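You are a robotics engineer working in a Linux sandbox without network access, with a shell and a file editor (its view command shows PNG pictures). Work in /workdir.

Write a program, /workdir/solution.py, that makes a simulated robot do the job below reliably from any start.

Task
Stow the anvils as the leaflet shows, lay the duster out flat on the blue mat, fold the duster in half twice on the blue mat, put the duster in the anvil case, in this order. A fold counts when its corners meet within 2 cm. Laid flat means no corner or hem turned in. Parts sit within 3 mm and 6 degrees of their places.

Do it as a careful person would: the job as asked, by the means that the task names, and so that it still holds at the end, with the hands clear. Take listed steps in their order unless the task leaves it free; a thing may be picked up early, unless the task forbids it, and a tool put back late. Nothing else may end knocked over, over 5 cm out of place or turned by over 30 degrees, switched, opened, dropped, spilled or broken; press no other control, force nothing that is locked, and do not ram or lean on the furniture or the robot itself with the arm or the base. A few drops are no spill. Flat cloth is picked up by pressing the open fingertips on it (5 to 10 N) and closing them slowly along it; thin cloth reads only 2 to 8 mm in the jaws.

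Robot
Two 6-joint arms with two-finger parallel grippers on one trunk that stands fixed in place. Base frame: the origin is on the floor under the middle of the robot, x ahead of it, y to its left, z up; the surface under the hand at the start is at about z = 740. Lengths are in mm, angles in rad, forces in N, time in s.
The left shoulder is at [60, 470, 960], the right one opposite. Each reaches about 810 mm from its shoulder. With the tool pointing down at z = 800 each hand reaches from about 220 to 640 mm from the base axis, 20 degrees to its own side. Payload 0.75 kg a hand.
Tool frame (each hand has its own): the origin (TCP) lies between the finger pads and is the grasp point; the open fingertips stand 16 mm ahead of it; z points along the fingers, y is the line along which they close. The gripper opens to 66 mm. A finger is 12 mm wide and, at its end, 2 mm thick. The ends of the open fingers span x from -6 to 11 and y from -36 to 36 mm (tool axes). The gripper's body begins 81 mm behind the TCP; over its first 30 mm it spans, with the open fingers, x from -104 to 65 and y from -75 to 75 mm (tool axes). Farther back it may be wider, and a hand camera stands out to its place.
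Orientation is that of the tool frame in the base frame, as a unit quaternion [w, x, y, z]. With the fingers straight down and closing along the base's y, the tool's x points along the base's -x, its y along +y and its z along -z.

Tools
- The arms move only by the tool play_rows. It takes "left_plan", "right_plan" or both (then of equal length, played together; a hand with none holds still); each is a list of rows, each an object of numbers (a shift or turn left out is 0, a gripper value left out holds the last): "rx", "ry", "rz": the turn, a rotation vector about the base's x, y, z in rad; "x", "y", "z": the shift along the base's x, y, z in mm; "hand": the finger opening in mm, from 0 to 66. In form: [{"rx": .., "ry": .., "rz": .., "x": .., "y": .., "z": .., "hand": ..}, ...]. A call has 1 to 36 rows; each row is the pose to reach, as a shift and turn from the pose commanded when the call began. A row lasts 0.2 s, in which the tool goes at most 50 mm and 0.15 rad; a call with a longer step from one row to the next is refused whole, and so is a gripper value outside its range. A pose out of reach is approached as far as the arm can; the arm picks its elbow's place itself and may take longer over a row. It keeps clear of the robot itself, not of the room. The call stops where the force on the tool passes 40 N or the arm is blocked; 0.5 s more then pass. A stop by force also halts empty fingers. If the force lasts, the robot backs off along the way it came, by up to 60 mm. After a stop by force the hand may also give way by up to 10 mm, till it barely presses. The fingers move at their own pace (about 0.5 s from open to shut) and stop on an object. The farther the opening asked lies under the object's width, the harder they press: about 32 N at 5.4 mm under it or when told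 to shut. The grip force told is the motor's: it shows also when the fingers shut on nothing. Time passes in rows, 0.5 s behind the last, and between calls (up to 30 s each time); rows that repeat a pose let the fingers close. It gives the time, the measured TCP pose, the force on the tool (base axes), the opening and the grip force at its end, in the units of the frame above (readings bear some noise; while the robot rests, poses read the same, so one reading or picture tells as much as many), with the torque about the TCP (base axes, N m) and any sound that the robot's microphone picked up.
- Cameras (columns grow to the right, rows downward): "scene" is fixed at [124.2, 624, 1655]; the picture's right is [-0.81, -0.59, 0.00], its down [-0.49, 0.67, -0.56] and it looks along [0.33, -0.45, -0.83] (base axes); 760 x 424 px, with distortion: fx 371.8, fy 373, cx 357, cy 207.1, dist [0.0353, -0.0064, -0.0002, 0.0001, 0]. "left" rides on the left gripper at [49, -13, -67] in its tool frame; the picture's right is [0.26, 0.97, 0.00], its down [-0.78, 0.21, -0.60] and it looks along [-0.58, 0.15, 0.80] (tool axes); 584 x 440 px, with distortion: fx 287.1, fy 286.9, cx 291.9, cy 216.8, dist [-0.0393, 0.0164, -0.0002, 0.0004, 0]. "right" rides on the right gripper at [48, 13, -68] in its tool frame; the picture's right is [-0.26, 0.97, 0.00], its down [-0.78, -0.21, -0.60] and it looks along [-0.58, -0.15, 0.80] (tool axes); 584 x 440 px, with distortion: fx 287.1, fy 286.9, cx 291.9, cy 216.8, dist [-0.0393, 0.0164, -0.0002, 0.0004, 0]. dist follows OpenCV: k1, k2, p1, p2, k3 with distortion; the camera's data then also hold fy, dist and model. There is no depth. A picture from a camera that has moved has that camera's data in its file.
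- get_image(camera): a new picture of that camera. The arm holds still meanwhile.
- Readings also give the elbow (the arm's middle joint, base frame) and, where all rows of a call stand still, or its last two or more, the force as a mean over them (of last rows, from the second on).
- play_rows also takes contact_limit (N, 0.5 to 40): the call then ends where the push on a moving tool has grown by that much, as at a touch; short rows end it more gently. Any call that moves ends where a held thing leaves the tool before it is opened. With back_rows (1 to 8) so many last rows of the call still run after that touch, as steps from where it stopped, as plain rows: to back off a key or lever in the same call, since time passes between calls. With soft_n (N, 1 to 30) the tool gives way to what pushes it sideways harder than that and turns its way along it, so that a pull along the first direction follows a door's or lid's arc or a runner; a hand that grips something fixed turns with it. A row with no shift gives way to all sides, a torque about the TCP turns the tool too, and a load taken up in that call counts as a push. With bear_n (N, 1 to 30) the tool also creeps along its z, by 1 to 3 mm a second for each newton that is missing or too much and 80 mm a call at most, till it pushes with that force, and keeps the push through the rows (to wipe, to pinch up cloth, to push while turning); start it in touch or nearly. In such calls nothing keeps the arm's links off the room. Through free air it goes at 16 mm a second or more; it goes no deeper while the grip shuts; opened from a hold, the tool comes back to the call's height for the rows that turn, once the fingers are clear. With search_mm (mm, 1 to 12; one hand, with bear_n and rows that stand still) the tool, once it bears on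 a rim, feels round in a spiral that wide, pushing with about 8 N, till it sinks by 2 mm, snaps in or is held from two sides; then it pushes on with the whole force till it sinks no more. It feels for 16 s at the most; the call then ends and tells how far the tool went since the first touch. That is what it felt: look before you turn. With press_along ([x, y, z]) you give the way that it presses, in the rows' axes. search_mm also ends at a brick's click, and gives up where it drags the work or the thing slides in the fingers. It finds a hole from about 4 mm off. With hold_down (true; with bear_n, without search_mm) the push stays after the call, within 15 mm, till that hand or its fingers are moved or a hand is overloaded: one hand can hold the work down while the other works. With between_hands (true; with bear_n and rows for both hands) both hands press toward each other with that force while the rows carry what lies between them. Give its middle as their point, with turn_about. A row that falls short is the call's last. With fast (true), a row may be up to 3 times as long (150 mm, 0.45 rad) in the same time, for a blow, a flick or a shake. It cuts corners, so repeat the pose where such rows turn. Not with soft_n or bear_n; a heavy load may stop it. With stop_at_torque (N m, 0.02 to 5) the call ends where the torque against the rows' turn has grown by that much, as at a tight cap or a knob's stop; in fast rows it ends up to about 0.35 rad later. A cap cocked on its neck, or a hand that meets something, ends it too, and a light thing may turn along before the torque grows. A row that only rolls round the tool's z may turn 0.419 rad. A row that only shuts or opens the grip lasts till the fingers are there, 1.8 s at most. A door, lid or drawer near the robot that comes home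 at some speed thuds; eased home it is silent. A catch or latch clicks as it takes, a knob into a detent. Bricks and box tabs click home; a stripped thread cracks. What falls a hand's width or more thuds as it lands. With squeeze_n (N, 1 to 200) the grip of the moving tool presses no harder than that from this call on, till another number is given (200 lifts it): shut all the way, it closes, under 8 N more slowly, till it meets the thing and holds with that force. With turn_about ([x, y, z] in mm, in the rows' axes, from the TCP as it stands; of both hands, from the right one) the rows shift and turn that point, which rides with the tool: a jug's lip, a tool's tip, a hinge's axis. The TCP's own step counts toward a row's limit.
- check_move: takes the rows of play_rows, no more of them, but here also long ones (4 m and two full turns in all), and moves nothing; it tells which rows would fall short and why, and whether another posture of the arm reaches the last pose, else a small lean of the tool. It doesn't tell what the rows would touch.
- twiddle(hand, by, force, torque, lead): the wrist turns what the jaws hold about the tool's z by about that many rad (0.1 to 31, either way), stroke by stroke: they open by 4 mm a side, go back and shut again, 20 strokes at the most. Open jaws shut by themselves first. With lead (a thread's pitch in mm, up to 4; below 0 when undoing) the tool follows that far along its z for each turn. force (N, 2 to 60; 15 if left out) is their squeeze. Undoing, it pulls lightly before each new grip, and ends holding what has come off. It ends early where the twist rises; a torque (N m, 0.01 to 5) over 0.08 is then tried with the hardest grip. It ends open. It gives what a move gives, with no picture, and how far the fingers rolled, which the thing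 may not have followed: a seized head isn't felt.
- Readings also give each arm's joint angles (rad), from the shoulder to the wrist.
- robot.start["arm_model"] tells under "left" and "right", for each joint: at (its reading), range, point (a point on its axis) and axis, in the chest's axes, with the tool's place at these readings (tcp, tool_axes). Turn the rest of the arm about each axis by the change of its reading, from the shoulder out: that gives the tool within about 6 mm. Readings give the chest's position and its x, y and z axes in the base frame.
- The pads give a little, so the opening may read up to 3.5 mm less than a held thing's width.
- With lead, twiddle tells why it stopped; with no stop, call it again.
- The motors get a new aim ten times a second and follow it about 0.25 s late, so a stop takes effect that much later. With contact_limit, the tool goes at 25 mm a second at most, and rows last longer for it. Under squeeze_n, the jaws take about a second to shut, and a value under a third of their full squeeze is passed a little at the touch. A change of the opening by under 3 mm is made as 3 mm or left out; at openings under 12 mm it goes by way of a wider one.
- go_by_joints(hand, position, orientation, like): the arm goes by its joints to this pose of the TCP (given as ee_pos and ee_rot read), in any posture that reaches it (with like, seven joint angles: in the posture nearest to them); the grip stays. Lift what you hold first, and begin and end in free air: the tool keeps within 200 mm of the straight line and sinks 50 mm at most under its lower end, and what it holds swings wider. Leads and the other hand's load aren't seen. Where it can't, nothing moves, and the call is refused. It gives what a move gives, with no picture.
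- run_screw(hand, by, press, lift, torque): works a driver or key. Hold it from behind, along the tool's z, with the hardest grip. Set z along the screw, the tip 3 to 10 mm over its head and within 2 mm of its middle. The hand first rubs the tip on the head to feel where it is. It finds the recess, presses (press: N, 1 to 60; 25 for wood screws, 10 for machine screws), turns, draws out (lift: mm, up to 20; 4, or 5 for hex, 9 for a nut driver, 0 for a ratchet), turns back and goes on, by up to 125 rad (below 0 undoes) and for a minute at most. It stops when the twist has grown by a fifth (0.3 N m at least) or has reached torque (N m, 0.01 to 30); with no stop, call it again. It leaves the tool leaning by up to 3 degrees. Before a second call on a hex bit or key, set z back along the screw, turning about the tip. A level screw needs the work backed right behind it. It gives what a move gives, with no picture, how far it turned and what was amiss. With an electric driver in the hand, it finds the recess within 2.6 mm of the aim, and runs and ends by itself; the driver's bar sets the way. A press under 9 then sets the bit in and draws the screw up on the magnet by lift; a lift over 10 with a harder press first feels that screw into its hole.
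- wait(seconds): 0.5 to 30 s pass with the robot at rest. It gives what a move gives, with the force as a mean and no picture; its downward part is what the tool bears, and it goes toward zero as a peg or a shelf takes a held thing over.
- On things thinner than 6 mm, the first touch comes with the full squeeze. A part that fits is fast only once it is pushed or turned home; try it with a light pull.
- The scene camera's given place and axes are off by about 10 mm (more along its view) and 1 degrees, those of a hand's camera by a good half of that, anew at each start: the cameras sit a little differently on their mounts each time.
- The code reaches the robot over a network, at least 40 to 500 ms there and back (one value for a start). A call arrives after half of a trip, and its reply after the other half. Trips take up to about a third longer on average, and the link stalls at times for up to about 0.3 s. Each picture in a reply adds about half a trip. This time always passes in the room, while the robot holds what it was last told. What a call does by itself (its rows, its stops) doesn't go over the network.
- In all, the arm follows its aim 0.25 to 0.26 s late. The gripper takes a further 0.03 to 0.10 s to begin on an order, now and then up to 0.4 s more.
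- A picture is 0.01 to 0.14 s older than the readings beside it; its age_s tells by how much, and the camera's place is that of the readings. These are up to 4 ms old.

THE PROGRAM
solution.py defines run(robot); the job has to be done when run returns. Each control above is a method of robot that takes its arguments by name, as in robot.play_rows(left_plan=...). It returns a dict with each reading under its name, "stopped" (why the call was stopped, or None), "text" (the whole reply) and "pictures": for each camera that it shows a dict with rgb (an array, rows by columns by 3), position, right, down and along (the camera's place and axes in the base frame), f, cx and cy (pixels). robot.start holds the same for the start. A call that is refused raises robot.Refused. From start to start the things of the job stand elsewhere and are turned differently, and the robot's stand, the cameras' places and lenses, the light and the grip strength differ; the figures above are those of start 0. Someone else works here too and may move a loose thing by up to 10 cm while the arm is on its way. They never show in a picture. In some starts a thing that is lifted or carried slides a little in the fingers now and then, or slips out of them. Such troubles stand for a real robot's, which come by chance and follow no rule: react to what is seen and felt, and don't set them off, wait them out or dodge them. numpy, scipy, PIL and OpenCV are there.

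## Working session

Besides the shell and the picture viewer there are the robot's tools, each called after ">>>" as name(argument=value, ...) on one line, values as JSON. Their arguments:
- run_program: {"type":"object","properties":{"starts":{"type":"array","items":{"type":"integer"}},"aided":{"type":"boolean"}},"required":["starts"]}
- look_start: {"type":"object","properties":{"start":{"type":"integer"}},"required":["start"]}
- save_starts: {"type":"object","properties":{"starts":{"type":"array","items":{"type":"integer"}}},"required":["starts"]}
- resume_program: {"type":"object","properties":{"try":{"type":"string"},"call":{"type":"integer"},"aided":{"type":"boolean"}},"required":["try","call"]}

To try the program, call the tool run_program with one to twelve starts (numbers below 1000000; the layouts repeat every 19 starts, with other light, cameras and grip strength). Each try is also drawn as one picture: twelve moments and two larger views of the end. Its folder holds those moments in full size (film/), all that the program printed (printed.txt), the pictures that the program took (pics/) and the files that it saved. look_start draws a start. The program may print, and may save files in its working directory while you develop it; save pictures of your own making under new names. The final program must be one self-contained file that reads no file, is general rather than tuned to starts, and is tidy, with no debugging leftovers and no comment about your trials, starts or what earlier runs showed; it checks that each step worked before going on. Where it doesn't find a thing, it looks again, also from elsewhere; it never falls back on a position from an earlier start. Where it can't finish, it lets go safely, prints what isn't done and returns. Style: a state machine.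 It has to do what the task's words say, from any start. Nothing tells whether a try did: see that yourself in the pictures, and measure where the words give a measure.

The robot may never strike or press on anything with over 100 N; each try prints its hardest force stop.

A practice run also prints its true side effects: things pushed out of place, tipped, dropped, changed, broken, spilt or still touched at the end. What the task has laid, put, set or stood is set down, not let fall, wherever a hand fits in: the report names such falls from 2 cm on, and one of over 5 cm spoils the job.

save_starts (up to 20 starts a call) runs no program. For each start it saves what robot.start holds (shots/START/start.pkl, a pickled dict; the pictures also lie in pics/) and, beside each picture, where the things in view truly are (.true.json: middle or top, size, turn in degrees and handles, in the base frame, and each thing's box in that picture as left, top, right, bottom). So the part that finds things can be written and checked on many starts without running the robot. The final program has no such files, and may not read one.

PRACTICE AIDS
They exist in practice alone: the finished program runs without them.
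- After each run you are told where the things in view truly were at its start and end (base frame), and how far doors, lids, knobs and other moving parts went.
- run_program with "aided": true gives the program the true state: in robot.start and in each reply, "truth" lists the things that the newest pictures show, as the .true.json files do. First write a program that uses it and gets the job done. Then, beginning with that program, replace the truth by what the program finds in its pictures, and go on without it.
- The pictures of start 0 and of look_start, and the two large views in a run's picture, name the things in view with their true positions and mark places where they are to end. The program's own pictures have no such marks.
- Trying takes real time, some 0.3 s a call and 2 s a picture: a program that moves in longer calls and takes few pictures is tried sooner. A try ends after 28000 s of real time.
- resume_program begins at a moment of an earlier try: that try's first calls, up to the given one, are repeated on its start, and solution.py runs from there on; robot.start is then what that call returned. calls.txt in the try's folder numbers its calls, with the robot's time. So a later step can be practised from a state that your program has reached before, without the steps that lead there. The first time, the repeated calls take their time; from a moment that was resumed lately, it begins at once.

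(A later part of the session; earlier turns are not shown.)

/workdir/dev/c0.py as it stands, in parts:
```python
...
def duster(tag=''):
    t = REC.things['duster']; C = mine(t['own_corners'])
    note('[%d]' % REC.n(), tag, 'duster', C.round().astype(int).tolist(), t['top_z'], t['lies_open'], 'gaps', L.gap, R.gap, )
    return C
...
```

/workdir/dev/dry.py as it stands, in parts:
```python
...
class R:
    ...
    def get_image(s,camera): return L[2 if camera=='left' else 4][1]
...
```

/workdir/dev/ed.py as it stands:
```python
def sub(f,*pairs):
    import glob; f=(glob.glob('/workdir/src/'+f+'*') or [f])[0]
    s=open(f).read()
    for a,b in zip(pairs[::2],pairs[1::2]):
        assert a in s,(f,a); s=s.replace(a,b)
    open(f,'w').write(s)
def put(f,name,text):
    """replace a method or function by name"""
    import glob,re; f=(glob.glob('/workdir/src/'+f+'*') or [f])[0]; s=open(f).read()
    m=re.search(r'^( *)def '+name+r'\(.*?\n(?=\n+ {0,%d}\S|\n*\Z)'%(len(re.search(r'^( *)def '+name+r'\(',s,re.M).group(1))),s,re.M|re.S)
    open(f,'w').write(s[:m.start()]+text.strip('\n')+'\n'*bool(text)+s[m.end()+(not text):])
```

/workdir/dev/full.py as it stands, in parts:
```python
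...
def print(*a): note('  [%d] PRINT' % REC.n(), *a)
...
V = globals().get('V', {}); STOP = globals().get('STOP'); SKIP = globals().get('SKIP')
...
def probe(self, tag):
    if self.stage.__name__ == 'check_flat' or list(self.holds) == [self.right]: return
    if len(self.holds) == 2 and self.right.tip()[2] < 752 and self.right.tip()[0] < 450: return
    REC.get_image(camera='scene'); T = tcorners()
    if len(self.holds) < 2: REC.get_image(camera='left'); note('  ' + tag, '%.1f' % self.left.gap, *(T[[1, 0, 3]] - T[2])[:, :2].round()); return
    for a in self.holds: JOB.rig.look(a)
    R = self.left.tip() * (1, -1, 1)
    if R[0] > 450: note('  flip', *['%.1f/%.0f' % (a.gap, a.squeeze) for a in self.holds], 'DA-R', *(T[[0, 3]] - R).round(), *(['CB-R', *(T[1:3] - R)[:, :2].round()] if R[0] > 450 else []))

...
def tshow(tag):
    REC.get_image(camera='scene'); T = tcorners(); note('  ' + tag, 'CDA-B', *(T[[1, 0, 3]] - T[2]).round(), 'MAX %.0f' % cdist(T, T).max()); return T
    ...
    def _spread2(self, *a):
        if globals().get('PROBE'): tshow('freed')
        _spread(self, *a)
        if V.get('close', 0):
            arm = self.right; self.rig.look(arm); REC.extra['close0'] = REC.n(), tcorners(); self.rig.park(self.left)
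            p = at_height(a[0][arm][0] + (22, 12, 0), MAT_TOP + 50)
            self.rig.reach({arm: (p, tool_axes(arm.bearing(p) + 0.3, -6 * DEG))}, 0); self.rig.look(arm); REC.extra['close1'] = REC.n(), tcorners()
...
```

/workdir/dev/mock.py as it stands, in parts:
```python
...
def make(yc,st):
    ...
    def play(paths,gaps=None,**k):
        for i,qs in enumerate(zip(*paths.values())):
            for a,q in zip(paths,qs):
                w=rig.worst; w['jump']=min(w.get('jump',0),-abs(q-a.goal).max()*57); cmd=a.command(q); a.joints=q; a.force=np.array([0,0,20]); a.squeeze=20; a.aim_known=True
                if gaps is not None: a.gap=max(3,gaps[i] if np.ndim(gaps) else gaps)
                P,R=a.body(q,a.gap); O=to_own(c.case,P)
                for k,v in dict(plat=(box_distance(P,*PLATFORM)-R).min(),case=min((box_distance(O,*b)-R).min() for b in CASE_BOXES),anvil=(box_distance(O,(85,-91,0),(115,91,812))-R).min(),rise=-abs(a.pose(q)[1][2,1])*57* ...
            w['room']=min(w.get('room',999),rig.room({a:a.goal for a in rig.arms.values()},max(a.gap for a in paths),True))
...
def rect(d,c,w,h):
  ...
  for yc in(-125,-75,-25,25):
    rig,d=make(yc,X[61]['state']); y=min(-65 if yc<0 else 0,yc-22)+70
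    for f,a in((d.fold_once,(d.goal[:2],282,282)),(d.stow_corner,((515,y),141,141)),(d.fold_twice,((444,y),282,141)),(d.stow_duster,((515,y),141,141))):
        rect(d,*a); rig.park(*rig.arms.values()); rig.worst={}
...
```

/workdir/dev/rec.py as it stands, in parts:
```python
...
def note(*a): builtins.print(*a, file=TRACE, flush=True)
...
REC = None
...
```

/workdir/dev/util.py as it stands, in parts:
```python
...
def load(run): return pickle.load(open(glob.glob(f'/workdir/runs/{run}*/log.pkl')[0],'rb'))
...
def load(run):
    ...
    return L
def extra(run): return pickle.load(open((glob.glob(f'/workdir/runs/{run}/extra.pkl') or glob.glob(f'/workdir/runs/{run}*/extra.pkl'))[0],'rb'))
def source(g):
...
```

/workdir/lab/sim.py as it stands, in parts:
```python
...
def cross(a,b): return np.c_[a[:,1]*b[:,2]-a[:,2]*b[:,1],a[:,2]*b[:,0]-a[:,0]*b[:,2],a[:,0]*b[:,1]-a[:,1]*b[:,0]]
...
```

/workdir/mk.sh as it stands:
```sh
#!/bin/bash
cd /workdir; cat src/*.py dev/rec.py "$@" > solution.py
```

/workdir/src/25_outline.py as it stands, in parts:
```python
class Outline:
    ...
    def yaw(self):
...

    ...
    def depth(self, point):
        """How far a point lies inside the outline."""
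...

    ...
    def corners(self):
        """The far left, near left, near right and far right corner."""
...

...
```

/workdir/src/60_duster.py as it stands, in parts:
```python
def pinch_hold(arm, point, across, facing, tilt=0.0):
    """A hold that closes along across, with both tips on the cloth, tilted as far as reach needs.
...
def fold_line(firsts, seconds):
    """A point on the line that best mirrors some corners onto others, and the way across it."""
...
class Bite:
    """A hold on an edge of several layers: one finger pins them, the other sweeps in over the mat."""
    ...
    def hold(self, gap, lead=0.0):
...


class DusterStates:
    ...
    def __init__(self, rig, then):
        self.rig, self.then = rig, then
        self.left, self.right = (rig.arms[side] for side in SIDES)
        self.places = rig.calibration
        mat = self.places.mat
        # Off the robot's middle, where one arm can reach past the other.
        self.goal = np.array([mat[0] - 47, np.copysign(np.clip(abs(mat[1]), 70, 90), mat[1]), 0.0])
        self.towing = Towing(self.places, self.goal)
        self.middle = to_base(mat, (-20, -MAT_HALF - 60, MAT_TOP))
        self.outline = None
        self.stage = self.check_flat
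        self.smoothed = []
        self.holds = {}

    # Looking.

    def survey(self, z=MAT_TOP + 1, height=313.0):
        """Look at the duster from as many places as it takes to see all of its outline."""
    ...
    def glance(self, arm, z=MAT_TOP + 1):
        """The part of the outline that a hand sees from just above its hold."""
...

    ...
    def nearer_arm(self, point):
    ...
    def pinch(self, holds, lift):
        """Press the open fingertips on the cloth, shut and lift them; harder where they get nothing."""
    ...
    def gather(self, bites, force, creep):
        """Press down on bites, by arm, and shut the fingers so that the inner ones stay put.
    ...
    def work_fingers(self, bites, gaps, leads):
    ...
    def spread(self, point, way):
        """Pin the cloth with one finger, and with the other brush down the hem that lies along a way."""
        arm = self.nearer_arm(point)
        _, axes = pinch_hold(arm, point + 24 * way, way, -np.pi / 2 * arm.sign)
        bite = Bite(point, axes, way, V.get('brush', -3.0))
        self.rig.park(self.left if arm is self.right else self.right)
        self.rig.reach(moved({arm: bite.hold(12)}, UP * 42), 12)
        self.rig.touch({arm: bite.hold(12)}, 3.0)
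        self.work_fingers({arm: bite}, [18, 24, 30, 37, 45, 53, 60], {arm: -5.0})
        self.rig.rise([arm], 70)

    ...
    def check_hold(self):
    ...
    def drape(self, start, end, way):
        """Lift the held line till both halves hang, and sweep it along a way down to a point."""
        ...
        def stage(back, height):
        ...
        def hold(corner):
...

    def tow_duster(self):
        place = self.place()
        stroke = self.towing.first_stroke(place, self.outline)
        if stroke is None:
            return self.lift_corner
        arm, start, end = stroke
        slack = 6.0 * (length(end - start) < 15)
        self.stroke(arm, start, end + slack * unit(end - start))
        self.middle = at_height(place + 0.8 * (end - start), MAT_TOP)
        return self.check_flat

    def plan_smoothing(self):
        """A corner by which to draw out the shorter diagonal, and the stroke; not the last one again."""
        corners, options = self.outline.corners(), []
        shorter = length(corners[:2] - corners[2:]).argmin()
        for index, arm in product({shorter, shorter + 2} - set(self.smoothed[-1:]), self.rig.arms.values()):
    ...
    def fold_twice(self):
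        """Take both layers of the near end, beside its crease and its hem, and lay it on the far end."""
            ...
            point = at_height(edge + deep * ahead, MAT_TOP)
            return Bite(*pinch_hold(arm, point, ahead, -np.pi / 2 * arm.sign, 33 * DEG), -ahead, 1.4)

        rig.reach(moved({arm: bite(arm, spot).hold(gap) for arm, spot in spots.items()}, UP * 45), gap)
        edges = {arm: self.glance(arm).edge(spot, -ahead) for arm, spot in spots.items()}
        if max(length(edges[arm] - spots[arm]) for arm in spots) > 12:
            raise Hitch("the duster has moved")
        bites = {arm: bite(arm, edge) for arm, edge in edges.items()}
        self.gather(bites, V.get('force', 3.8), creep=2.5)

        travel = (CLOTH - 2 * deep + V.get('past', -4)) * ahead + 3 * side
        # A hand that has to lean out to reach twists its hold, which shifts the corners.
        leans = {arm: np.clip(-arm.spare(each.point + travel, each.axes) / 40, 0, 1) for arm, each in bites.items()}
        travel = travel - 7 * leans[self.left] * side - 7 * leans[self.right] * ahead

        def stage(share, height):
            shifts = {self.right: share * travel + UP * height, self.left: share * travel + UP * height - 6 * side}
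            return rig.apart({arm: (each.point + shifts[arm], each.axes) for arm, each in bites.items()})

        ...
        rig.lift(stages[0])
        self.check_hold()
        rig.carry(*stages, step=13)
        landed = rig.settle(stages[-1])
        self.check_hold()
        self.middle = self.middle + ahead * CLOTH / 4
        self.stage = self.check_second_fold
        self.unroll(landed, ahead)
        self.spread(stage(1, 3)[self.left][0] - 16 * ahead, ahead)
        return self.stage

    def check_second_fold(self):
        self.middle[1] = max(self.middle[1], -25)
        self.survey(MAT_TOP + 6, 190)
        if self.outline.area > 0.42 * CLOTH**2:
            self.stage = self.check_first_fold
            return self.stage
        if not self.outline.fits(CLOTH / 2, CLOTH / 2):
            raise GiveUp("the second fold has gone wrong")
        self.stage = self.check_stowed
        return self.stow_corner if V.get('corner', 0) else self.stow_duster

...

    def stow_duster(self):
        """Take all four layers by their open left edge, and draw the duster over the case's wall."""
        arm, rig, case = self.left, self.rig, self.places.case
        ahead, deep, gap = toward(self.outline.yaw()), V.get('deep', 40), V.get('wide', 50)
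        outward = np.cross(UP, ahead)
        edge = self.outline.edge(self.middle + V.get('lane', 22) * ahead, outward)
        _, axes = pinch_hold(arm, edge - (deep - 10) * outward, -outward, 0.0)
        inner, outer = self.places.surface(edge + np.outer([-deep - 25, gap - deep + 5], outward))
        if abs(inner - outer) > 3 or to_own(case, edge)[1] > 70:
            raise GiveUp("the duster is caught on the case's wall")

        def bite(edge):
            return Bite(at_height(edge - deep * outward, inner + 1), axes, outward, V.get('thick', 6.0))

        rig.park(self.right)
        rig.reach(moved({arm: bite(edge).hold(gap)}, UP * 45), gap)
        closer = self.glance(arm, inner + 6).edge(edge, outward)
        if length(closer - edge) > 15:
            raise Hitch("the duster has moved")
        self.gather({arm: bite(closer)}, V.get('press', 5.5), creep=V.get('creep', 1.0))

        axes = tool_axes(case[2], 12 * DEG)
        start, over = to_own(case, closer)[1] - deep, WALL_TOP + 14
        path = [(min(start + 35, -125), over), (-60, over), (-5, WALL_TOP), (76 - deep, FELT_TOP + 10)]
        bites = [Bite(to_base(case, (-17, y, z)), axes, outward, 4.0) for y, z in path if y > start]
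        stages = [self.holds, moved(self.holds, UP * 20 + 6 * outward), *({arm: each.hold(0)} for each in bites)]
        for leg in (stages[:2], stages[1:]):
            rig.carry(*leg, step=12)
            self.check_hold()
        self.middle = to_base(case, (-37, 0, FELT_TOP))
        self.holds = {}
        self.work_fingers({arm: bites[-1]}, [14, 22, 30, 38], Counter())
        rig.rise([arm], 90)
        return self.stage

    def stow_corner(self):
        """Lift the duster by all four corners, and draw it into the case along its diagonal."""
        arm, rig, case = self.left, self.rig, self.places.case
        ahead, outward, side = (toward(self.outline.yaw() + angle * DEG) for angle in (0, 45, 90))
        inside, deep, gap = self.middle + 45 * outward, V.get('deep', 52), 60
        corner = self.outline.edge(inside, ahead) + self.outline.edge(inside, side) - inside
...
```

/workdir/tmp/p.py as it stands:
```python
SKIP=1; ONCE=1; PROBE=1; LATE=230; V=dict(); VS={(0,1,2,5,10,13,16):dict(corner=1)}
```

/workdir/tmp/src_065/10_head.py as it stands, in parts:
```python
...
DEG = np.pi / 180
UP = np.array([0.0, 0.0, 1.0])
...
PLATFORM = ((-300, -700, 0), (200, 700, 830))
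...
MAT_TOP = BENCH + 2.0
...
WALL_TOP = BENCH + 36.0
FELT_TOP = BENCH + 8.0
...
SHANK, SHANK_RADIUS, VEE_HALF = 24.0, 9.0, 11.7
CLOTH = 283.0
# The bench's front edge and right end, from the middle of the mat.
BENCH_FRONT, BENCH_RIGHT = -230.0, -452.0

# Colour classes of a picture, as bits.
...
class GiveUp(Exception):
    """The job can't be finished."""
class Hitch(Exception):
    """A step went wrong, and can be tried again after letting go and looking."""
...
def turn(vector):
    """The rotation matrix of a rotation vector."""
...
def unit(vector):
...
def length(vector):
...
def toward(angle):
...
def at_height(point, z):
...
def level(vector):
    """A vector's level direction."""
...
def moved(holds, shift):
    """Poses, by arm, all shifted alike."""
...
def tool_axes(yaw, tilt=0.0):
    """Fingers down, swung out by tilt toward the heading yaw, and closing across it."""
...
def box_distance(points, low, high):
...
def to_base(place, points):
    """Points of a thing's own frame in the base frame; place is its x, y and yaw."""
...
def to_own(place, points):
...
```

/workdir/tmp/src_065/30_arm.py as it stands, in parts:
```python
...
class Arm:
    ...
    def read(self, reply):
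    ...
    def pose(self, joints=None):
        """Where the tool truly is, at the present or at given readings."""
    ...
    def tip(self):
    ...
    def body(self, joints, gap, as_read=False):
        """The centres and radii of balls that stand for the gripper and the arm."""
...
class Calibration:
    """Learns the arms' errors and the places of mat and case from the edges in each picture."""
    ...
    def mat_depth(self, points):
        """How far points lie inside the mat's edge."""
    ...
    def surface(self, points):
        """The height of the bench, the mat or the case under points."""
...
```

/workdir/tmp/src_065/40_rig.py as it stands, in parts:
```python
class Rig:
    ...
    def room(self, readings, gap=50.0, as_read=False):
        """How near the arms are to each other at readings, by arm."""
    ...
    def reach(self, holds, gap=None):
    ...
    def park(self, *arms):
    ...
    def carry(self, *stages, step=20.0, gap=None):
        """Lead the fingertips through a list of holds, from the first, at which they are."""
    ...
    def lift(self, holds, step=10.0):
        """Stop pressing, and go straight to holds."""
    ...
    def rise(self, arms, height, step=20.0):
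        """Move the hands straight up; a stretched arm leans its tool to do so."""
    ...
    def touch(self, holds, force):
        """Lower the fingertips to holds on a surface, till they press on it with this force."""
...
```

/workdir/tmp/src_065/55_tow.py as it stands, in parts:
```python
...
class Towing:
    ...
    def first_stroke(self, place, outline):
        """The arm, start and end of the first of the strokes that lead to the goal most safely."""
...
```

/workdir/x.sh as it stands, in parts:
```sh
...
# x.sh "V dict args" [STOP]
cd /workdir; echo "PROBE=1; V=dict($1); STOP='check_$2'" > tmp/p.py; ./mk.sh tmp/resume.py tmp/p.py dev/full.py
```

```bash
cd /workdir && cat > tmp/f.py <<'E'
import sys,re; sys.path.insert(0,'dev')
from util import *
source(globals())
for d in sorted(glob.glob('runs/06[456]*')):
    t=open(d+'/trace.txt').read()
    m=re.search(r'^(\d+) first_fold .*?(\d\d\.\d) .*?D-A \[(.*?)\] C-B \[(.*?)\]',t,re.M)
    if not m or int(m.group(1))<30: continue
    L=pickle.load(open(d+'/log.pkl','rb')); n=int(m.group(1)); X=extra(d[5:])
    for i in range(n-8,n-16,-1):
        k=L[i][2]
        if 'left_plan' in k and 'right_plan' in k and k['left_plan'][-1].get('hand')==0: break
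    key=[k for k in X if isinstance(k,str) and k.startswith('truth:check_flat')][-1]; C,T=X[key]; T=T*(1,-1,1); T=T[cdist(C,T).argmin(1)]
    c=Calibration(L[0][1]); j=min(a for a in X if isinstance(a,int) and a>i+4); c.state[:]=X[j+1 if j+1 in X else j]['state']; out=[]
    a,b=(T[1]+T[2])/2,(T[0]+T[3])/2; al=level(b-a); ac=np.cross(UP,al)
    arms=list(c.arms.values())
    for arm in arms: arm.read(L[i][1])
    for arm in sorted(arms,key=lambda x:x.tip()[0]):
        o=[]
        for q in(i-1,i): arm.read(L[q][1]); o.append((arm.tip()-a)@ac)
        arm.read(L[i-1][1]); y=arm.pose()[1][:,1]
        out.append('%s %.1f>%.1f roll %.1f yaw %.0f'%(arm.side[0],*o,y[2]/DEG,(y@al)/DEG))
    print(d[5:8],d[-2:],np.array((m.group(3)+' '+m.group(4)).split(),float).astype(int),*out,sep=' | ')
E
python tmp/f.py
```

```text
065 | 38 | [ 1  4  0 -6] | r 3.1>2.7 roll 0.5 yaw 0 | l -2.4>-3.5 roll -0.2 yaw 1
065 | 40 | [ 4  5  2 -4] | l 1.0>-1.5 roll 0.5 yaw 1 | r 2.9>2.2 roll -0.1 yaw -0
065 | 41 | [ 2  3  0 -6] | r 1.1>4.9 roll 0.1 yaw 1 | l -2.8>-4.4 roll -0.2 yaw 1
065 | 42 | [ 7  1  4 -3] | l -3.0>-2.6 roll -0.1 yaw 0 | r 0.6>-0.2 roll 0.3 yaw 0
065 | 43 | [-1 10 -2 -3] | l -2.1>-2.2 roll -0.3 yaw 3 | r -2.2>-1.4 roll -0.3 yaw -0
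065 | 46 | [ 6  2  5 -4] | l -4.1>-5.3 roll -0.3 yaw 8 | r 0.4>-0.4 roll -0.1 yaw 1
065 | 47 | [ 4  4  2 -2] | l -1.7>-2.2 roll -0.3 yaw 1 | r 0.8>-0.8 roll 0.2 yaw 0
065 | 48 | [ 5  2  3 -3] | l 0.8>1.4 roll 0.3 yaw 0 | r -1.0>0.2 roll -0.3 yaw 0
065 | 51 | [ 4  2  2 -5] | l -1.8>-2.1 roll 0.0 yaw 0 | r 1.3>-0.2 roll -0.0 yaw 0
065 | 52 | [ 3 10  0 -4] | l -2.5>-2.5 roll -0.6 yaw 4 | r -2.8>-3.4 roll -0.1 yaw 1
066 | 57 | [ 3  3  0 -5] | r 0.0>1.5 roll -0.0 yaw 0 | l -0.6>-0.3 roll -0.3 yaw -0
066 | 58 | [9 5 3 1] | l -0.2>-1.6 roll 0.1 yaw 1 | r 1.1>0.5 roll 0.0 yaw 1
066 | 59 | [ 4  4  2 -3] | l -1.1>-2.4 roll -0.1 yaw 1 | r 1.8>0.6 roll 0.2 yaw 0
066 | 60 | [ 4  3  3 -3] | r 1.4>4.0 roll 0.2 yaw 0 | l -2.7>-0.9 roll -0.3 yaw 0
066 | 62 | [ 4  6  2 -3] | l -2.3>-2.1 roll 0.1 yaw 1 | r -2.1>-0.6 roll -0.3 yaw 1
066 | 67 | [ 3  4  2 -3] | l -2.0>-2.7 roll -0.3 yaw 0 | r 0.7>-1.5 roll 0.2 yaw 0
066 | 70 | [ 16 -26  14  -3] | l -2.1>-4.1 roll 0.2 yaw 0 | r 0.6>-0.9 roll 0.0 yaw 0
066 | 71 | [ 2  8  1 -3] | l -3.2>-3.9 roll -0.2 yaw 4 | r -0.8>-0.4 roll -0.5 yaw 0
066 | 72 | [ 5  3  3 -2] | l -1.6>-3.9 roll -0.1 yaw 0 | r 0.6>-2.3 roll 0.1 yaw 0
066 | 74 | [ 6  1  1 -3] | l -2.6>1.2 roll -0.1 yaw 0 | r 2.5>1.3 roll 0.3 yaw 0
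```

```bash
cd /workdir && sed -n '/def check_first_fold/,/def fold_twice/p' tmp/src_065/60_duster.py; ./tr.sh 066_start66/ 1 110; ./tr.sh 066_start73/ 1 110; grep -h -A2 "first_fold" runs/05[4-7]*/trace.txt | grep -B1 -A1 stroke | grep -v "^--" | sed 's/\[[0-9. ]*\] \[[0-9. ]*\] //; s/  */ /g' | cut -c1-90 | head -50
```

```text
    def check_first_fold(self):
        self.survey(MAT_TOP + 2)
        if self.outline.area > 0.8 * CLOTH**2:
            self.stage = self.check_flat
            return self.stage
        if not self.outline.fits(CLOTH, CLOTH / 2):
            raise GiveUp("the first fold has gone wrong")
        return self.fold_twice if self.squared else self.square_fold

    def square_fold(self):
        """Slide the top layer's far end toward the crease: a fresh crease leaves it overhanging and askew."""
        crease = self.crease()
        points = to_own(crease, self.outline.points)
        askew = np.ptp(points[points[:, 1] > 75, 0]) - CLOTH + 2
        start, end = to_base(crease, [(100, 40, 0), (100, 40 - np.clip(3.2 + 0.6 * askew, 4, 16), 0)])
        self.squared = True
        self.stroke(self.nearer_arm(start), start, end, force=3.0, step=6)
        return self.check_first_fold

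    def fold_twice(self):
== runs/066_start66/
layout 9
9 flat [397 368] 73.4 [441 -343] -7 t0 
r [-121 121] 20@114 -> 20 flat [401 392] 77.0 [417 -328] -10 t0 
r [133 133] 30@75 -> 33 flat [397 391] 75.7 [440 -311] -2 t1 
r [122 122] 30@94 -> 44 flat [399 393] 76.5 [453 -302] -0 t0 
r [-36 122] 70@84 -> 54 flat [399 393] 76.3 [439 -235] -7 t0 
r [0 121] 60@84 -> 64 flat [400 393] 76.1 [448 -175] -5 t0 
r [121 -36] 30@-10 -> 75 flat [400 396] 76.7 [474 -190] -4 t0 
l [-36 122] 100@81 -> 85 flat [397 392] 76.1 [468 -102] -13 t0 
l [-121 121] 80@154 -> 98 flat [398 396] 76.4 [418 -51] -4 t0 
== runs/066_start73/
layout 16 corner=1
9 flat [400 397] 77.3 [483 -316] -11 t0 
r [-36 122] 120@80 -> 20 flat [400 394] 76.2 [484 -186] -13 t1 
l [-36 122] 90@78 -> 33 flat [396 394] 76.4 [488 -94] -22 t0 
l [-121 122] 120@164 -> 47 flat [399 396] 76.3 [430 -38] -5 t0 
r [121 -121] 30@-11 -> 61 flat [397 396] 76.2 [449 -50] -2 t0 
r [-122 -122] 20@-104 -> 70 flat [400 395] 76.6 [449 -51] -2 t1 
r [-122 -121] 16@-115 -> 81 flat [400 394] 76.4 [448 -52] -0 t1 
r [-122 -122] 16@-126 -> 90 flat [401 393] 76.5 [448 -52] -1 t1 
r [-122 -122] 16@-121 -> 99 flat [400 394] 76.4 [448 -53] -1 t1 
r [-121 -122] 16@-126 -> 108 flat [400 393] 76.5 [448 -53] -0 t1 
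r [-121 -122] 16@-120 -> 117 flat [400 394] 76.5 [448 -55] -0 t1 
r [-121 -122] 16@-126 -> 126 flat [401 395] 76.4 [449 -54] -0 t1 
119 first_fold 37.8 D-A [-4. -9.] C-B [-2. -4.] 
 stroke l [ 1. 32.] 7@90
128 first_fold 37.9 D-A [-2. -6.] C-B [-6. 0.] 
124 first_fold 37.8 D-A [-6. -9.] C-B [-4. -9.] 
 stroke r [29. 30.] 12@91
134 first_fold 37.6 D-A [ 1. -9.] C-B [-2. 1.] 
124 first_fold 38.0 D-A [-4. -7.] C-B [-1. -0.] 
 stroke l [16. 29.] 9@89
134 first_fold 38.4 D-A [ 0. -3.] C-B [-6. 4.] 
73 first_fold 38.0 D-A [-7. -7.] C-B [ -5. -14.] 
 stroke r [33. 31.] 13@92
81 first_fold 37.7 D-A [ 0. -6.] C-B [-4. -1.] 
81 first_fold 38.1 D-A [-4. -8.] C-B [ -4. -10.] 
 stroke r [16. 32.] 9@92
91 first_fold 37.6 D-A [ 6. -8.] C-B [-0. 2.] 
129 first_fold 38.1 D-A [-9. -9.] C-B [ -6. -15.] 
 stroke r [37. 32.] 15@91
139 first_fold 37.5 D-A [ -3. -10.] C-B [-2. -4.] 
91 first_fold 37.9 D-A [-5. -7.] C-B [-5. -8.] 
 stroke r [17. 30.] 9@92
101 first_fold 37.7 D-A [ 1. -7.] C-B [-3. -1.] 
134 first_fold 37.8 D-A [-5. -9.] C-B [-4. -5.] 
 stroke r [ 2. 31.] 7@91
144 first_fold 38.0 D-A [-0. -7.] C-B [-5. 1.] 
96 first_fold 38.3 D-A [-8. -6.] C-B [ -7. -11.] 
 stroke r [18. 31.] 9@92
107 first_fold 37.6 D-A [ 4. -7.] C-B [-2. 2.] 
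83 first_fold 37.6 D-A [-8. -8.] C-B [ -7. -14.] 
 stroke r [45. 25.] 19@88
94 first_fold 37.6 D-A [-0. -6.] C-B [-7. -2.] 
122 first_fold 38.1 D-A [-3. -7.] C-B [-3. -4.] 
 stroke r [ 1. 30.] 7@92
131 first_fold 38.1 D-A [ 0. -6.] C-B [-4. -0.] 
105 first_fold 38.0 D-A [-3. -9.] C-B [-2. -6.] 
 stroke r [ 0. 30.] 7@91
115 first_fold 37.8 D-A [ 3. -8.] C-B [-2. 0.] 
```

```bash
cd /workdir && cp -r src tmp/src_066 && cat > tmp/e.py <<'E'
import sys; sys.path.insert(0,'dev')
from ed import *
put('60','stow_corner','')
sub('60',"self.stow_corner if V.get('corner', 0) else self.stow_duster","self.stow_duster",
"V.get('brush', -3.0)","-3.0","V.get('force', 3.8)","3.8","CLOTH - 2 * deep + V.get('past', -4)","CLOTH - 2 * deep - 4")
put('60','fold_once','''
    def plan_first_fold(self):
        """Holds on both ends of the duster's middle line, the far one first, and how much room they leave."""
        far_left, near_left, near_right, far_right = self.outline.corners()
        near, far = (self.right, self.left) if self.goal[1] > 0 else (self.left, self.right)
        middle, across = fold_line([far_right, near_right], [far_left, near_left])
        along, middle = np.cross(across, UP), at_height(middle, MAT_TOP)
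        far_hold = pinch_hold(far, middle + 124 * along + (far is self.left) * across, across, 0.0)
        point, options = middle - 122 * along + 2 * near.sign * across, []
        for tilt in np.arange(8, 33, 3) * DEG:
            holds = {far: far_hold, near: pinch_hold(near, point, across, 0.0, tilt)}
            readings = self.rig.readings(holds)
            points, radii = near.body(readings[near], 36)
            to_platform = (box_distance(points, *PLATFORM) - radii).min()
            options.append((holds, min(self.rig.room(readings, 4.0, as_read=True) - 32, 1.3 * to_platform)))
        return max(options, key=lambda option: option[1])

    def fold_once(self):
        holds, _ = self.plan_first_fold()
        far = next(iter(holds))
        self.rig.reach(moved(holds, UP * 60), 36)
        if not 8 < self.glance(far).depth(holds[far][0]) < 40:
            raise Hitch("the duster has moved")
        y = min(-65 if self.goal[1] < 0 else 0, self.places.mat[1] - 22)
        self.stage = self.check_first_fold
        self.drape(self.pinch(holds, UP * 40), np.array([self.goal[0] + 6, y, 0]), toward(-np.pi / 2))
        return self.stage
''')
sub('dev/mock.py',"(d.stow_corner,((515,y),141,141)),","")
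E
python tmp/e.py; cat > tmp/f.py <<'E'
import sys; sys.path.insert(0,'dev')
from mock import *
for yc in(-25,25):
  rig,d=make(yc,X[61]['state'])
  for yaw in(-5,0,5):
    print('yc',yc,'yaw',yaw,'x=',list(range(418,470,10)))
    for y in(35,50,65,80,95,110):
        row=[]
        for x in range(418,470,10):
            rect(d,(x,y*np.sign(yc)),282,282); c=d.middle; d.outline.points=(d.outline.points-c)@turn(UP*yaw*DEG).T+c
            try: h,e=d.plan_first_fold()
            except Hitch: row.append('     --    '); continue
            row.append('%4.0f %2.0f %2.0f '%(e,*[abs(a[:,1]@toward(yaw*DEG))/DEG for _,a in h.values()]))
        print('%4d'%y,'|'.join(row))
E
python tmp/f.py
```

```text
yc -25 yaw -5 x= [418, 428, 438, 448, 458, 468]
  35    0  0  0 |   0  0  0 |   7  5  0 |  11  9  0 |  14 13  0 |  21 19  0 
  50    7  0  0 |   8  0  0 |  11  0  0 |   5  2  0 |   8  6  0 |  10 11  0 
  65   18  0  0 |  15  0  0 |  16  0  0 |  20  0  0 |   7  0  0 |   1  2  0 
  80   24  0  0 |  23  0  0 |  22  0  0 |  25  0  0 |  24  0  0 |  13  0  0 
  95   26  0  0 |  28  0  0 |  26  0  0 |  29  0  0 |  33  0  0 |  24  0  0 
 110    0  0  0 |   3  0  0 |   7  0  0 |  17  0  3 |  30  0  3 |  40  0  6 
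yc -25 yaw 0 x= [418, 428, 438, 448, 458, 468]
  35    0  0  0 |   0  0  0 |   3  4  0 |   5  8  0 |  11 14  0 |  20 21  0 
  50    3  0  0 |   5  0  0 |   9  0  0 |  -0  2  0 |   1  6  0 |   7 11  0 
  65   12  0  0 |  10  0  0 |  13  0  0 |  12  0  0 |   1  0  0 |  -2  4  0 
  80   19  0  0 |  16  0  0 |  18  0  0 |  22  0  0 |  14  0  0 |   3  0  0 
  95    0  0  3 |   0  0  3 |   5  0  3 |  16  0  6 |  29  0  6 |  21  0  9 
 110    0  0 10 |   0  0 10 |   2  0 10 |  15  0 13 |  28  0 13 |  31  0 16 
yc -25 yaw 5 x= [418, 428, 438, 448, 458, 468]
  35    0  0  0 |  -4  0  0 |  -1  5  0 |   3 11  0 |  11 17  0 |  28 28  0 
  50    0  0  0 |   0  0  0 |   0  0  0 |  -6  2  0 |  -3  7  0 |   4 13  0 
  65    6  0  0 |   6  0  0 |   8  0  0 |   3  0  0 |  -1  0  3 |  -4  3  3 
  80    0  0  4 |   0  0  7 |   6  0  7 |  19  0  7 |  12  0 10 |   2  0 10 
  95    0  0 11 |   0  0 14 |   3  0 14 |  16  0 14 |  23  0 17 |  14  0 17 
 110    0  0 18 |   0  0 21 |   3  0 21 |  16  0 24 |  29  0 24 |  24  0 27 
yc 25 yaw -5 x= [418, 428, 438, 448, 458, 468]
  35    0  0  0 |   0  0  0 |   7  4  0 |  13  9  0 |  20 16  0 |  32 25  0 
  50    6  0  0 |   8  0  0 |   9  0  0 |   4  0  0 |   7  5  0 |  13 12  0 
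  65   13  0  0 |  13  0  0 |  16  0  0 |  19  0  3 |  13  0  3 |   7  2  3 
  80    0  0  7 |   0  0  7 |   6  0  7 |  17  0 10 |  26  0 10 |  18  0 13 
  95    0  0 14 |   0  0 14 |   3  0 14 |  15  0 17 |  28  0 17 |  30  0 20 
 110    0  0 21 |   0  0 21 |   3  0 21 |  16  0 24 |  29  0 24 |  39  0 27 
yc 25 yaw 0 x= [418, 428, 438, 448, 458, 468]
  35    2  0  0 |   5  0  0 |   9  2  0 |  18  8  0 |  22 14  0 |  28 19  0 
  50   14  0  0 |  11  0  0 |  13  0  0 |  11  0  0 |  12  4  0 |  16 10  0 
  65   20  0  0 |  18  0  0 |  19  0  0 |  22  0  0 |  16  0  0 |   8  2  0 
  80   25  0  0 |  24  0  0 |  24  0  0 |  26  0  0 |  28  0  0 |  23  0  3 
  95    0  0  3 |   0  0  3 |   3  0  7 |  16  0  6 |  29  0  6 |  35  0  9 
 110    0  0 10 |   0  0 10 |   2  0 13 |  15  0 13 |  28  0 16 |  41  0 16 
yc 25 yaw 5 x= [418, 428, 438, 448, 458, 468]
  35    6  0  0 |   8  0  0 |  12  2  0 |  20  7  0 |  24 11  0 |  30 17  0 
  50   17  0  0 |  15  0  0 |  16  0  0 |  19  0  0 |  18  4  0 |  20  8  0 
  65   27  0  0 |  25  0  0 |  23  0  0 |  25  0  0 |  25  0  0 |  15  2  0 
  80   28  0  0 |  31  0  0 |  29  0  0 |  30  0  0 |  33  0  0 |  27  0  0 
  95   21  0  0 |  28  0  0 |  34  0  0 |  34  0  0 |  38  0  0 |  38  0  0 
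 110    0  0  0 |   0  0  0 |   4  0  3 |  17  0  3 |  29  0  6 |  42  0  6 
```

```bash
cd /workdir && cat > tmp/e.py <<'E'
import sys; sys.path.insert(0,'dev')
from ed import *
sub('60',"edge - (deep - 10) * outward, -outward","edge + (gap - deep) * outward, -outward")
E
python tmp/e.py; cat > tmp/f.py <<'E'
import sys; sys.path.insert(0,'dev')
from mock import *
rig,d=make(-125,X[61]['state'])
def wrapit(o,name):
    f=getattr(o,name)
    def g(*a,**k):
        rig.worst={}; r=f(*a,**k); w=rig.worst
        if w: print('   ',name,*['%s %d'%(k,w[k]) for k in('case','anvil','room')],end=';')
        return r
    setattr(o,name,g)
for n in('gather','unroll','spread'): wrapit(d,n)
for n in('settle','carry'): wrapit(rig,n)
for cy in(-162,-147,-135,-120,-105):
    y=cy+70
    rect(d,(450,y),282,141); rig.park(*rig.arms.values()); print(cy,end=''); d.fold_twice(); print()
    for lane in(22,10):
        p=np.array([522+lane,cy+141+10,743.]); a=pinch_hold(d.left,p,-toward(np.pi/2),0)[1]; print('  lane',lane,'tilt %.0f yaw %.0f'%(np.arccos(-a[2,2])/DEG,-a[0,1]/DEG),end='')
    print()
E
python tmp/f.py
```

```text
-162    gather case 41 anvil 226 room 31;    carry case 27 anvil 64 room 29;    carry case 28 anvil 62 room 70;    unroll case 28 anvil 62 room 70;    carry case 145 anvil 164 room 323;    spread case 145 anvil 164 room 323;
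  lane 22 tilt 34 yaw -20  lane 10 tilt 34 yaw -16
-147    gather case 30 anvil 222 room 31;    carry case 21 anvil 53 room 38;    carry case 26 anvil 51 room 57;    unroll case 26 anvil 51 room 57;    carry case 131 anvil 154 room 311;    spread case 131 anvil 154 room 311;
  lane 22 tilt 34 yaw -11  lane 10 tilt 34 yaw -7
-135    gather case 23 anvil 220 room 31;    carry case 16 anvil 44 room 34;    carry case 22 anvil 43 room 51;    unroll case 22 anvil 43 room 51;    carry case 119 anvil 147 room 302;    spread case 119 anvil 147 room 302;
  lane 22 tilt 34 yaw -4  lane 10 tilt 34 yaw -0
-120    gather case 16 anvil 218 room 31;    carry case 7 anvil 33 room 29;    carry case 14 anvil 32 room 44;    unroll case 14 anvil 32 room 44;    carry case 103 anvil 135 room 289;    spread case 103 anvil 135 room 289;
  lane 22 tilt 31 yaw -0  lane 10 tilt 26 yaw -0
-105    gather case 16 anvil 216 room 31;    carry case 3 anvil 21 room 34;    carry case 14 anvil 24 room 39;    unroll case 14 anvil 24 room 39;    carry case 17 anvil 22 room 293;    spread case 17 anvil 22 room 293;
  lane 22 tilt 24 yaw -0  lane 10 tilt 20 yaw -0
```

```bash
cd /workdir && cat > tmp/e.py <<'E'
import sys; sys.path.insert(0,'dev')
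from ed import *
sub('60',"self.places.mat[1] - 22)","self.places.mat[1] + 10)","np.clip(abs(mat[1]), 70, 90)","np.clip(abs(mat[1]), 70, 82)",
"""        self.smoothed = []
""","""        self.smoothed = []
        self.towed_from, self.slack = self.middle, 0.0
        self.thin_bites = 0
""",
"self.spread(stage(1, 3)[self.left][0] - 16 * ahead, ahead)","self.spread(stage(1, 3)[self.left][0] - 16 * ahead, ahead, 60)")
put('60','check_flat','''
    def ready_to_fold(self):
        """Whether the duster lies all on the mat, where both hands can take it squarely."""
        place, inside = self.place(), self.places.mat_depth(self.outline.corners()).min()
        if inside < 1 or length(place[:2] - self.goal[:2]) > 35 or abs(place[2]) > 7 * DEG:
            return False
        holds, room = self.plan_first_fold()
        return room > 2.5 and all(abs(axes[:, 1] @ toward(place[2])) < 5 * DEG for _, axes in holds.values())

    def check_flat(self):
        corners = self.survey()
        short = CLOTH - length(corners[:2] - corners[2:]).min() / np.sqrt(2)
        on_bench = to_own(self.places.mat, corners)[:, 1].min() > BENCH_RIGHT + 20
        if on_bench and short > min(8 + 0.7 * len(self.smoothed), 11.5) and self.plan_smoothing():
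            return self.smooth_duster
        return self.fold_once if short < 11.5 and self.ready_to_fold() else self.tow_duster
''')
put('60','tow_duster','''
    def tow_duster(self):
        place = self.place()
        stroke = self.towing.first_stroke(place, self.outline)
        if stroke is None:
            return self.lift_corner
        arm, start, end = stroke
        # The cloth stretches before it follows, so a stroke is longer after one that left it in place.
        stayed = length(self.middle - self.towed_from) < 4
        self.slack = min(self.slack + 8, 24) if stayed else 6.0 * (length(end - start) < 15)
        self.towed_from = self.middle
        self.stroke(arm, start, end + self.slack * unit(end - start))
        self.middle = at_height(place + 0.8 * (end - start), MAT_TOP)
        return self.check_flat
''')
put('60','spread','''
    def spread(self, point, way, width):
        """Pin the cloth with one finger, and with the other brush down the hem that lies along a way."""
        arm = self.nearer_arm(point)
        _, axes = pinch_hold(arm, point + 24 * way, way, -np.pi / 2 * arm.sign)
        bite = Bite(point, axes, way, -3.0)
        self.rig.park(self.left if arm is self.right else self.right)
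        self.rig.reach(moved({arm: bite.hold(12)}, UP * 42), 12)
        self.rig.touch({arm: bite.hold(12)}, 3.0)
        self.work_fingers({arm: bite}, np.linspace(18, width, 7), {arm: -5.0})
        self.rig.rise([arm], 70)
''')
put('60','stow_duster','''
    def stow_duster(self):
        """Take all four layers by their open left edge, and draw the duster over the case's wall."""
        arm, rig, case = self.left, self.rig, self.places.case
        ahead, deep = toward(self.outline.yaw()), min(V.get('deep', 42) + 5 * self.thin_bites, 54)
        outward, gap = np.cross(UP, ahead), deep + 10
        edge = self.outline.edge(self.middle + V.get('lane', 20) * ahead, outward)
        _, axes = pinch_hold(arm, edge + 10 * outward, -outward, 0.0)
        inner, outer = self.places.surface(edge + np.outer([-deep - 25, 15], outward))
        if abs(inner - outer) > 3 or to_own(case, edge)[1] > 70:
            raise GiveUp("the duster is caught on the case's wall")

        def bite(edge):
            return Bite(at_height(edge - deep * outward, inner + 1), axes, outward, V.get('thick', 6.0))

        rig.park(self.right)
        rig.reach(moved({arm: bite(edge).hold(gap)}, UP * 45), gap)
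        closer = self.glance(arm, inner + 6).edge(edge, outward)
        if length(closer - edge) > 15:
            raise Hitch("the duster has moved")
        self.gather({arm: bite(closer)}, V.get('press', 5.5), creep=1.0)
        lifted = moved(self.holds, UP * 20 + 6 * outward)
        rig.carry(self.holds, lifted, step=12)
        self.check_hold()
        if arm.gap < FOUR_LAYERS and self.thin_bites < 2:
            self.thin_bites += 1
            rig.lift(moved(self.holds, UP * 3))
            self.holds = {}
            self.work_fingers({arm: bite(closer)}, np.linspace(14, gap, 5), Counter())
            rig.rise([arm], 60)
            return self.stage

        axes = tool_axes(case[2], 12 * DEG)
        start, over = to_own(case, closer)[1] - deep, WALL_TOP + 14
        path = [(min(start + 35, -125), over), (-60, over), (-5, WALL_TOP), (72 - deep, FELT_TOP + 10)]
        bites = [Bite(to_base(case, (-24, y, z)), axes, outward, 4.0) for y, z in path if y > start]
        rig.carry(lifted, *({arm: each.hold(0)} for each in bites), step=12)
        self.check_hold()
        self.middle = to_base(case, (-37, 0, FELT_TOP))
        self.holds = {}
        self.work_fingers({arm: bites[-1]}, [14, 22, 30, 38], Counter())
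        rig.rise([arm], 50)
        self.spread(to_base(case, (-10, 18, FELT_TOP + 3)), toward(case[2] + 62 * DEG), 52)
        return self.stage
''')
sub('10',"CLOTH = 283.0\n","CLOTH = 283.0\n# The least opening of fingers that hold a gathered loop of the twice folded duster.\nFOUR_LAYERS = 6.5\n")
E
python tmp/e.py; sed -i 's/y=min(-65 if yc<0 else 0,yc-22)+70/y=min(-65 if yc<0 else 0,yc+10)+62/' dev/mock.py; python dev/mock.py
```

```text
-125 fold_once {'jump': -9, 'plat': 14, 'case': 108, 'anvil': 103, 'rise': -7, 'elbow': 36, 'wrist': 43, 'leaf': 118, 'room': 33}
-125 fold_twice {'jump': -7, 'plat': 51, 'case': 5, 'anvil': 28, 'rise': -11, 'elbow': 39, 'wrist': 18, 'leaf': 103, 'room': 29}
-125 stow_duster {'jump': -8, 'plat': 114, 'case': 34, 'anvil': 91, 'rise': -20, 'elbow': 43, 'wrist': 31, 'leaf': 171, 'room': 242}
spare -27.417843657720027
-75 fold_once {'jump': -9, 'plat': 14, 'case': 109, 'anvil': 103, 'rise': 0, 'elbow': 36, 'wrist': 27, 'leaf': 127, 'room': 30}
-75 fold_twice {'jump': -7, 'plat': 51, 'case': 2, 'anvil': 21, 'rise': -10, 'elbow': 45, 'wrist': 17, 'leaf': 101, 'room': 31}
-75 stow_duster {'jump': -7, 'plat': 112, 'case': 37, 'anvil': 64, 'rise': -20, 'elbow': 37, 'wrist': 46, 'leaf': 121, 'room': 293}
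spare 0.5778558467147832
-25 fold_once {'jump': -8, 'plat': 14, 'case': 144, 'anvil': 137, 'rise': 0, 'elbow': 37, 'wrist': 27, 'leaf': 129, 'room': 28}
-25 fold_twice {'jump': -7, 'plat': 51, 'case': 41, 'anvil': 51, 'rise': -10, 'elbow': 45, 'wrist': 17, 'leaf': 101, 'room': 31}
-25 stow_duster {'jump': -7, 'plat': 112, 'case': 80, 'anvil': 95, 'rise': -20, 'elbow': 37, 'wrist': 46, 'leaf': 121, 'room': 293}
spare 0.5778558467147832
25 fold_once {'jump': -7, 'plat': 18, 'case': 122, 'anvil': 125, 'rise': -11, 'elbow': 37, 'wrist': 38, 'leaf': 130, 'room': 38}
25 fold_twice {'jump': -8, 'plat': 51, 'case': 40, 'anvil': 43, 'rise': -10, 'elbow': 37, 'wrist': 19, 'leaf': 107, 'room': 31}
25 stow_duster {'jump': -6, 'plat': 116, 'case': 68, 'anvil': 71, 'rise': -20, 'elbow': 42, 'wrist': 56, 'leaf': 92, 'room': 351}
spare 32.24212615588681
```

```bash
cd /workdir && cat > tmp/e.py <<'E'
import sys; sys.path.insert(0,'dev')
from ed import *
sub('60',"        y = min(-65 if self.goal[1] < 0 else 0, self.places.mat[1] + 10)","        # The crease goes where both hands reach it, with room for the left hand beside the case.\n        y = 0.0 if self.goal[1] > 0 else 0.55 * self.places.mat[1] - 52")
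sub('dev/mock.py',"max(3,gaps","max(7,gaps")
E
python tmp/e.py; sed -i 's/y=min(-65 if yc<0 else 0,yc+10)+62/y=(0.55*yc-52 if yc<0 else 0)+62/' dev/mock.py; python dev/mock.py | grep -v -E "spare|once"
```

```text
-125 fold_twice {'jump': -9, 'plat': 51, 'case': 9, 'anvil': 32, 'rise': -12, 'elbow': 38, 'wrist': 18, 'leaf': 103, 'room': 30}
-125 stow_duster {'jump': -8, 'plat': 114, 'case': 15, 'anvil': 32, 'rise': -20, 'elbow': 44, 'wrist': 30, 'leaf': 110, 'room': 244}
-75 fold_twice {'jump': -6, 'plat': 51, 'case': 20, 'anvil': 42, 'rise': -10, 'elbow': 42, 'wrist': 17, 'leaf': 103, 'room': 31}
-75 stow_duster {'jump': -6, 'plat': 113, 'case': 15, 'anvil': 32, 'rise': -20, 'elbow': 40, 'wrist': 28, 'leaf': 110, 'room': 269}
-25 fold_twice {'jump': -7, 'plat': 51, 'case': 42, 'anvil': 52, 'rise': -10, 'elbow': 45, 'wrist': 17, 'leaf': 101, 'room': 31}
-25 stow_duster {'jump': -7, 'plat': 112, 'case': 15, 'anvil': 32, 'rise': -20, 'elbow': 37, 'wrist': 28, 'leaf': 110, 'room': 297}
25 fold_twice {'jump': -8, 'plat': 51, 'case': 40, 'anvil': 43, 'rise': -10, 'elbow': 37, 'wrist': 19, 'leaf': 107, 'room': 31}
25 stow_duster {'jump': -7, 'plat': 116, 'case': 15, 'anvil': 32, 'rise': -20, 'elbow': 42, 'wrist': 29, 'leaf': 92, 'room': 351}
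```

```bash
cd /workdir && cat > tmp/e.py <<'E'
import sys; sys.path.insert(0,'dev')
from ed import *
sub('60',"(-24, y, z)","(-19, y, z)","(-10, 18, FELT_TOP + 3)), toward(case[2] + 62 * DEG), 52)","(-5, 20, FELT_TOP + 3)), toward(case[2] + 60 * DEG), 56)")
sub('dev/full.py',"    if len(self.holds) < 2: REC.get_image(camera='left'); note(","    if len(self.holds) < 2: note(",
"    if len(self.holds) == 2 and self.right.tip()[2] < 752 and self.right.tip()[0] < 450: return","    if len(self.holds) == 2 or not 755 < self.left.tip()[2] or self.left.tip()[1] > self.places.mat[1] + 220: return\n    REC.get_image(camera='left')",
"if globals().get('PROBE'): tshow('freed')","if globals().get('PROBE') and a[2] < 60: tshow('freed')")
E
python tmp/e.py; python dev/mock.py | grep stow | head -1; echo "SKIP=1; ONCE=1; PROBE=1; LATE=260; V=dict(); VS={(6,12,9,4,11,2):dict(deep=48)}" > tmp/p.py; ./mk.sh tmp/p.py dev/full.py
```

```text
-125 stow_duster {'jump': -9, 'plat': 114, 'case': 13, 'anvil': 23, 'rise': -20, 'elbow': 44, 'wrist': 30, 'leaf': 104, 'room': 244}
```

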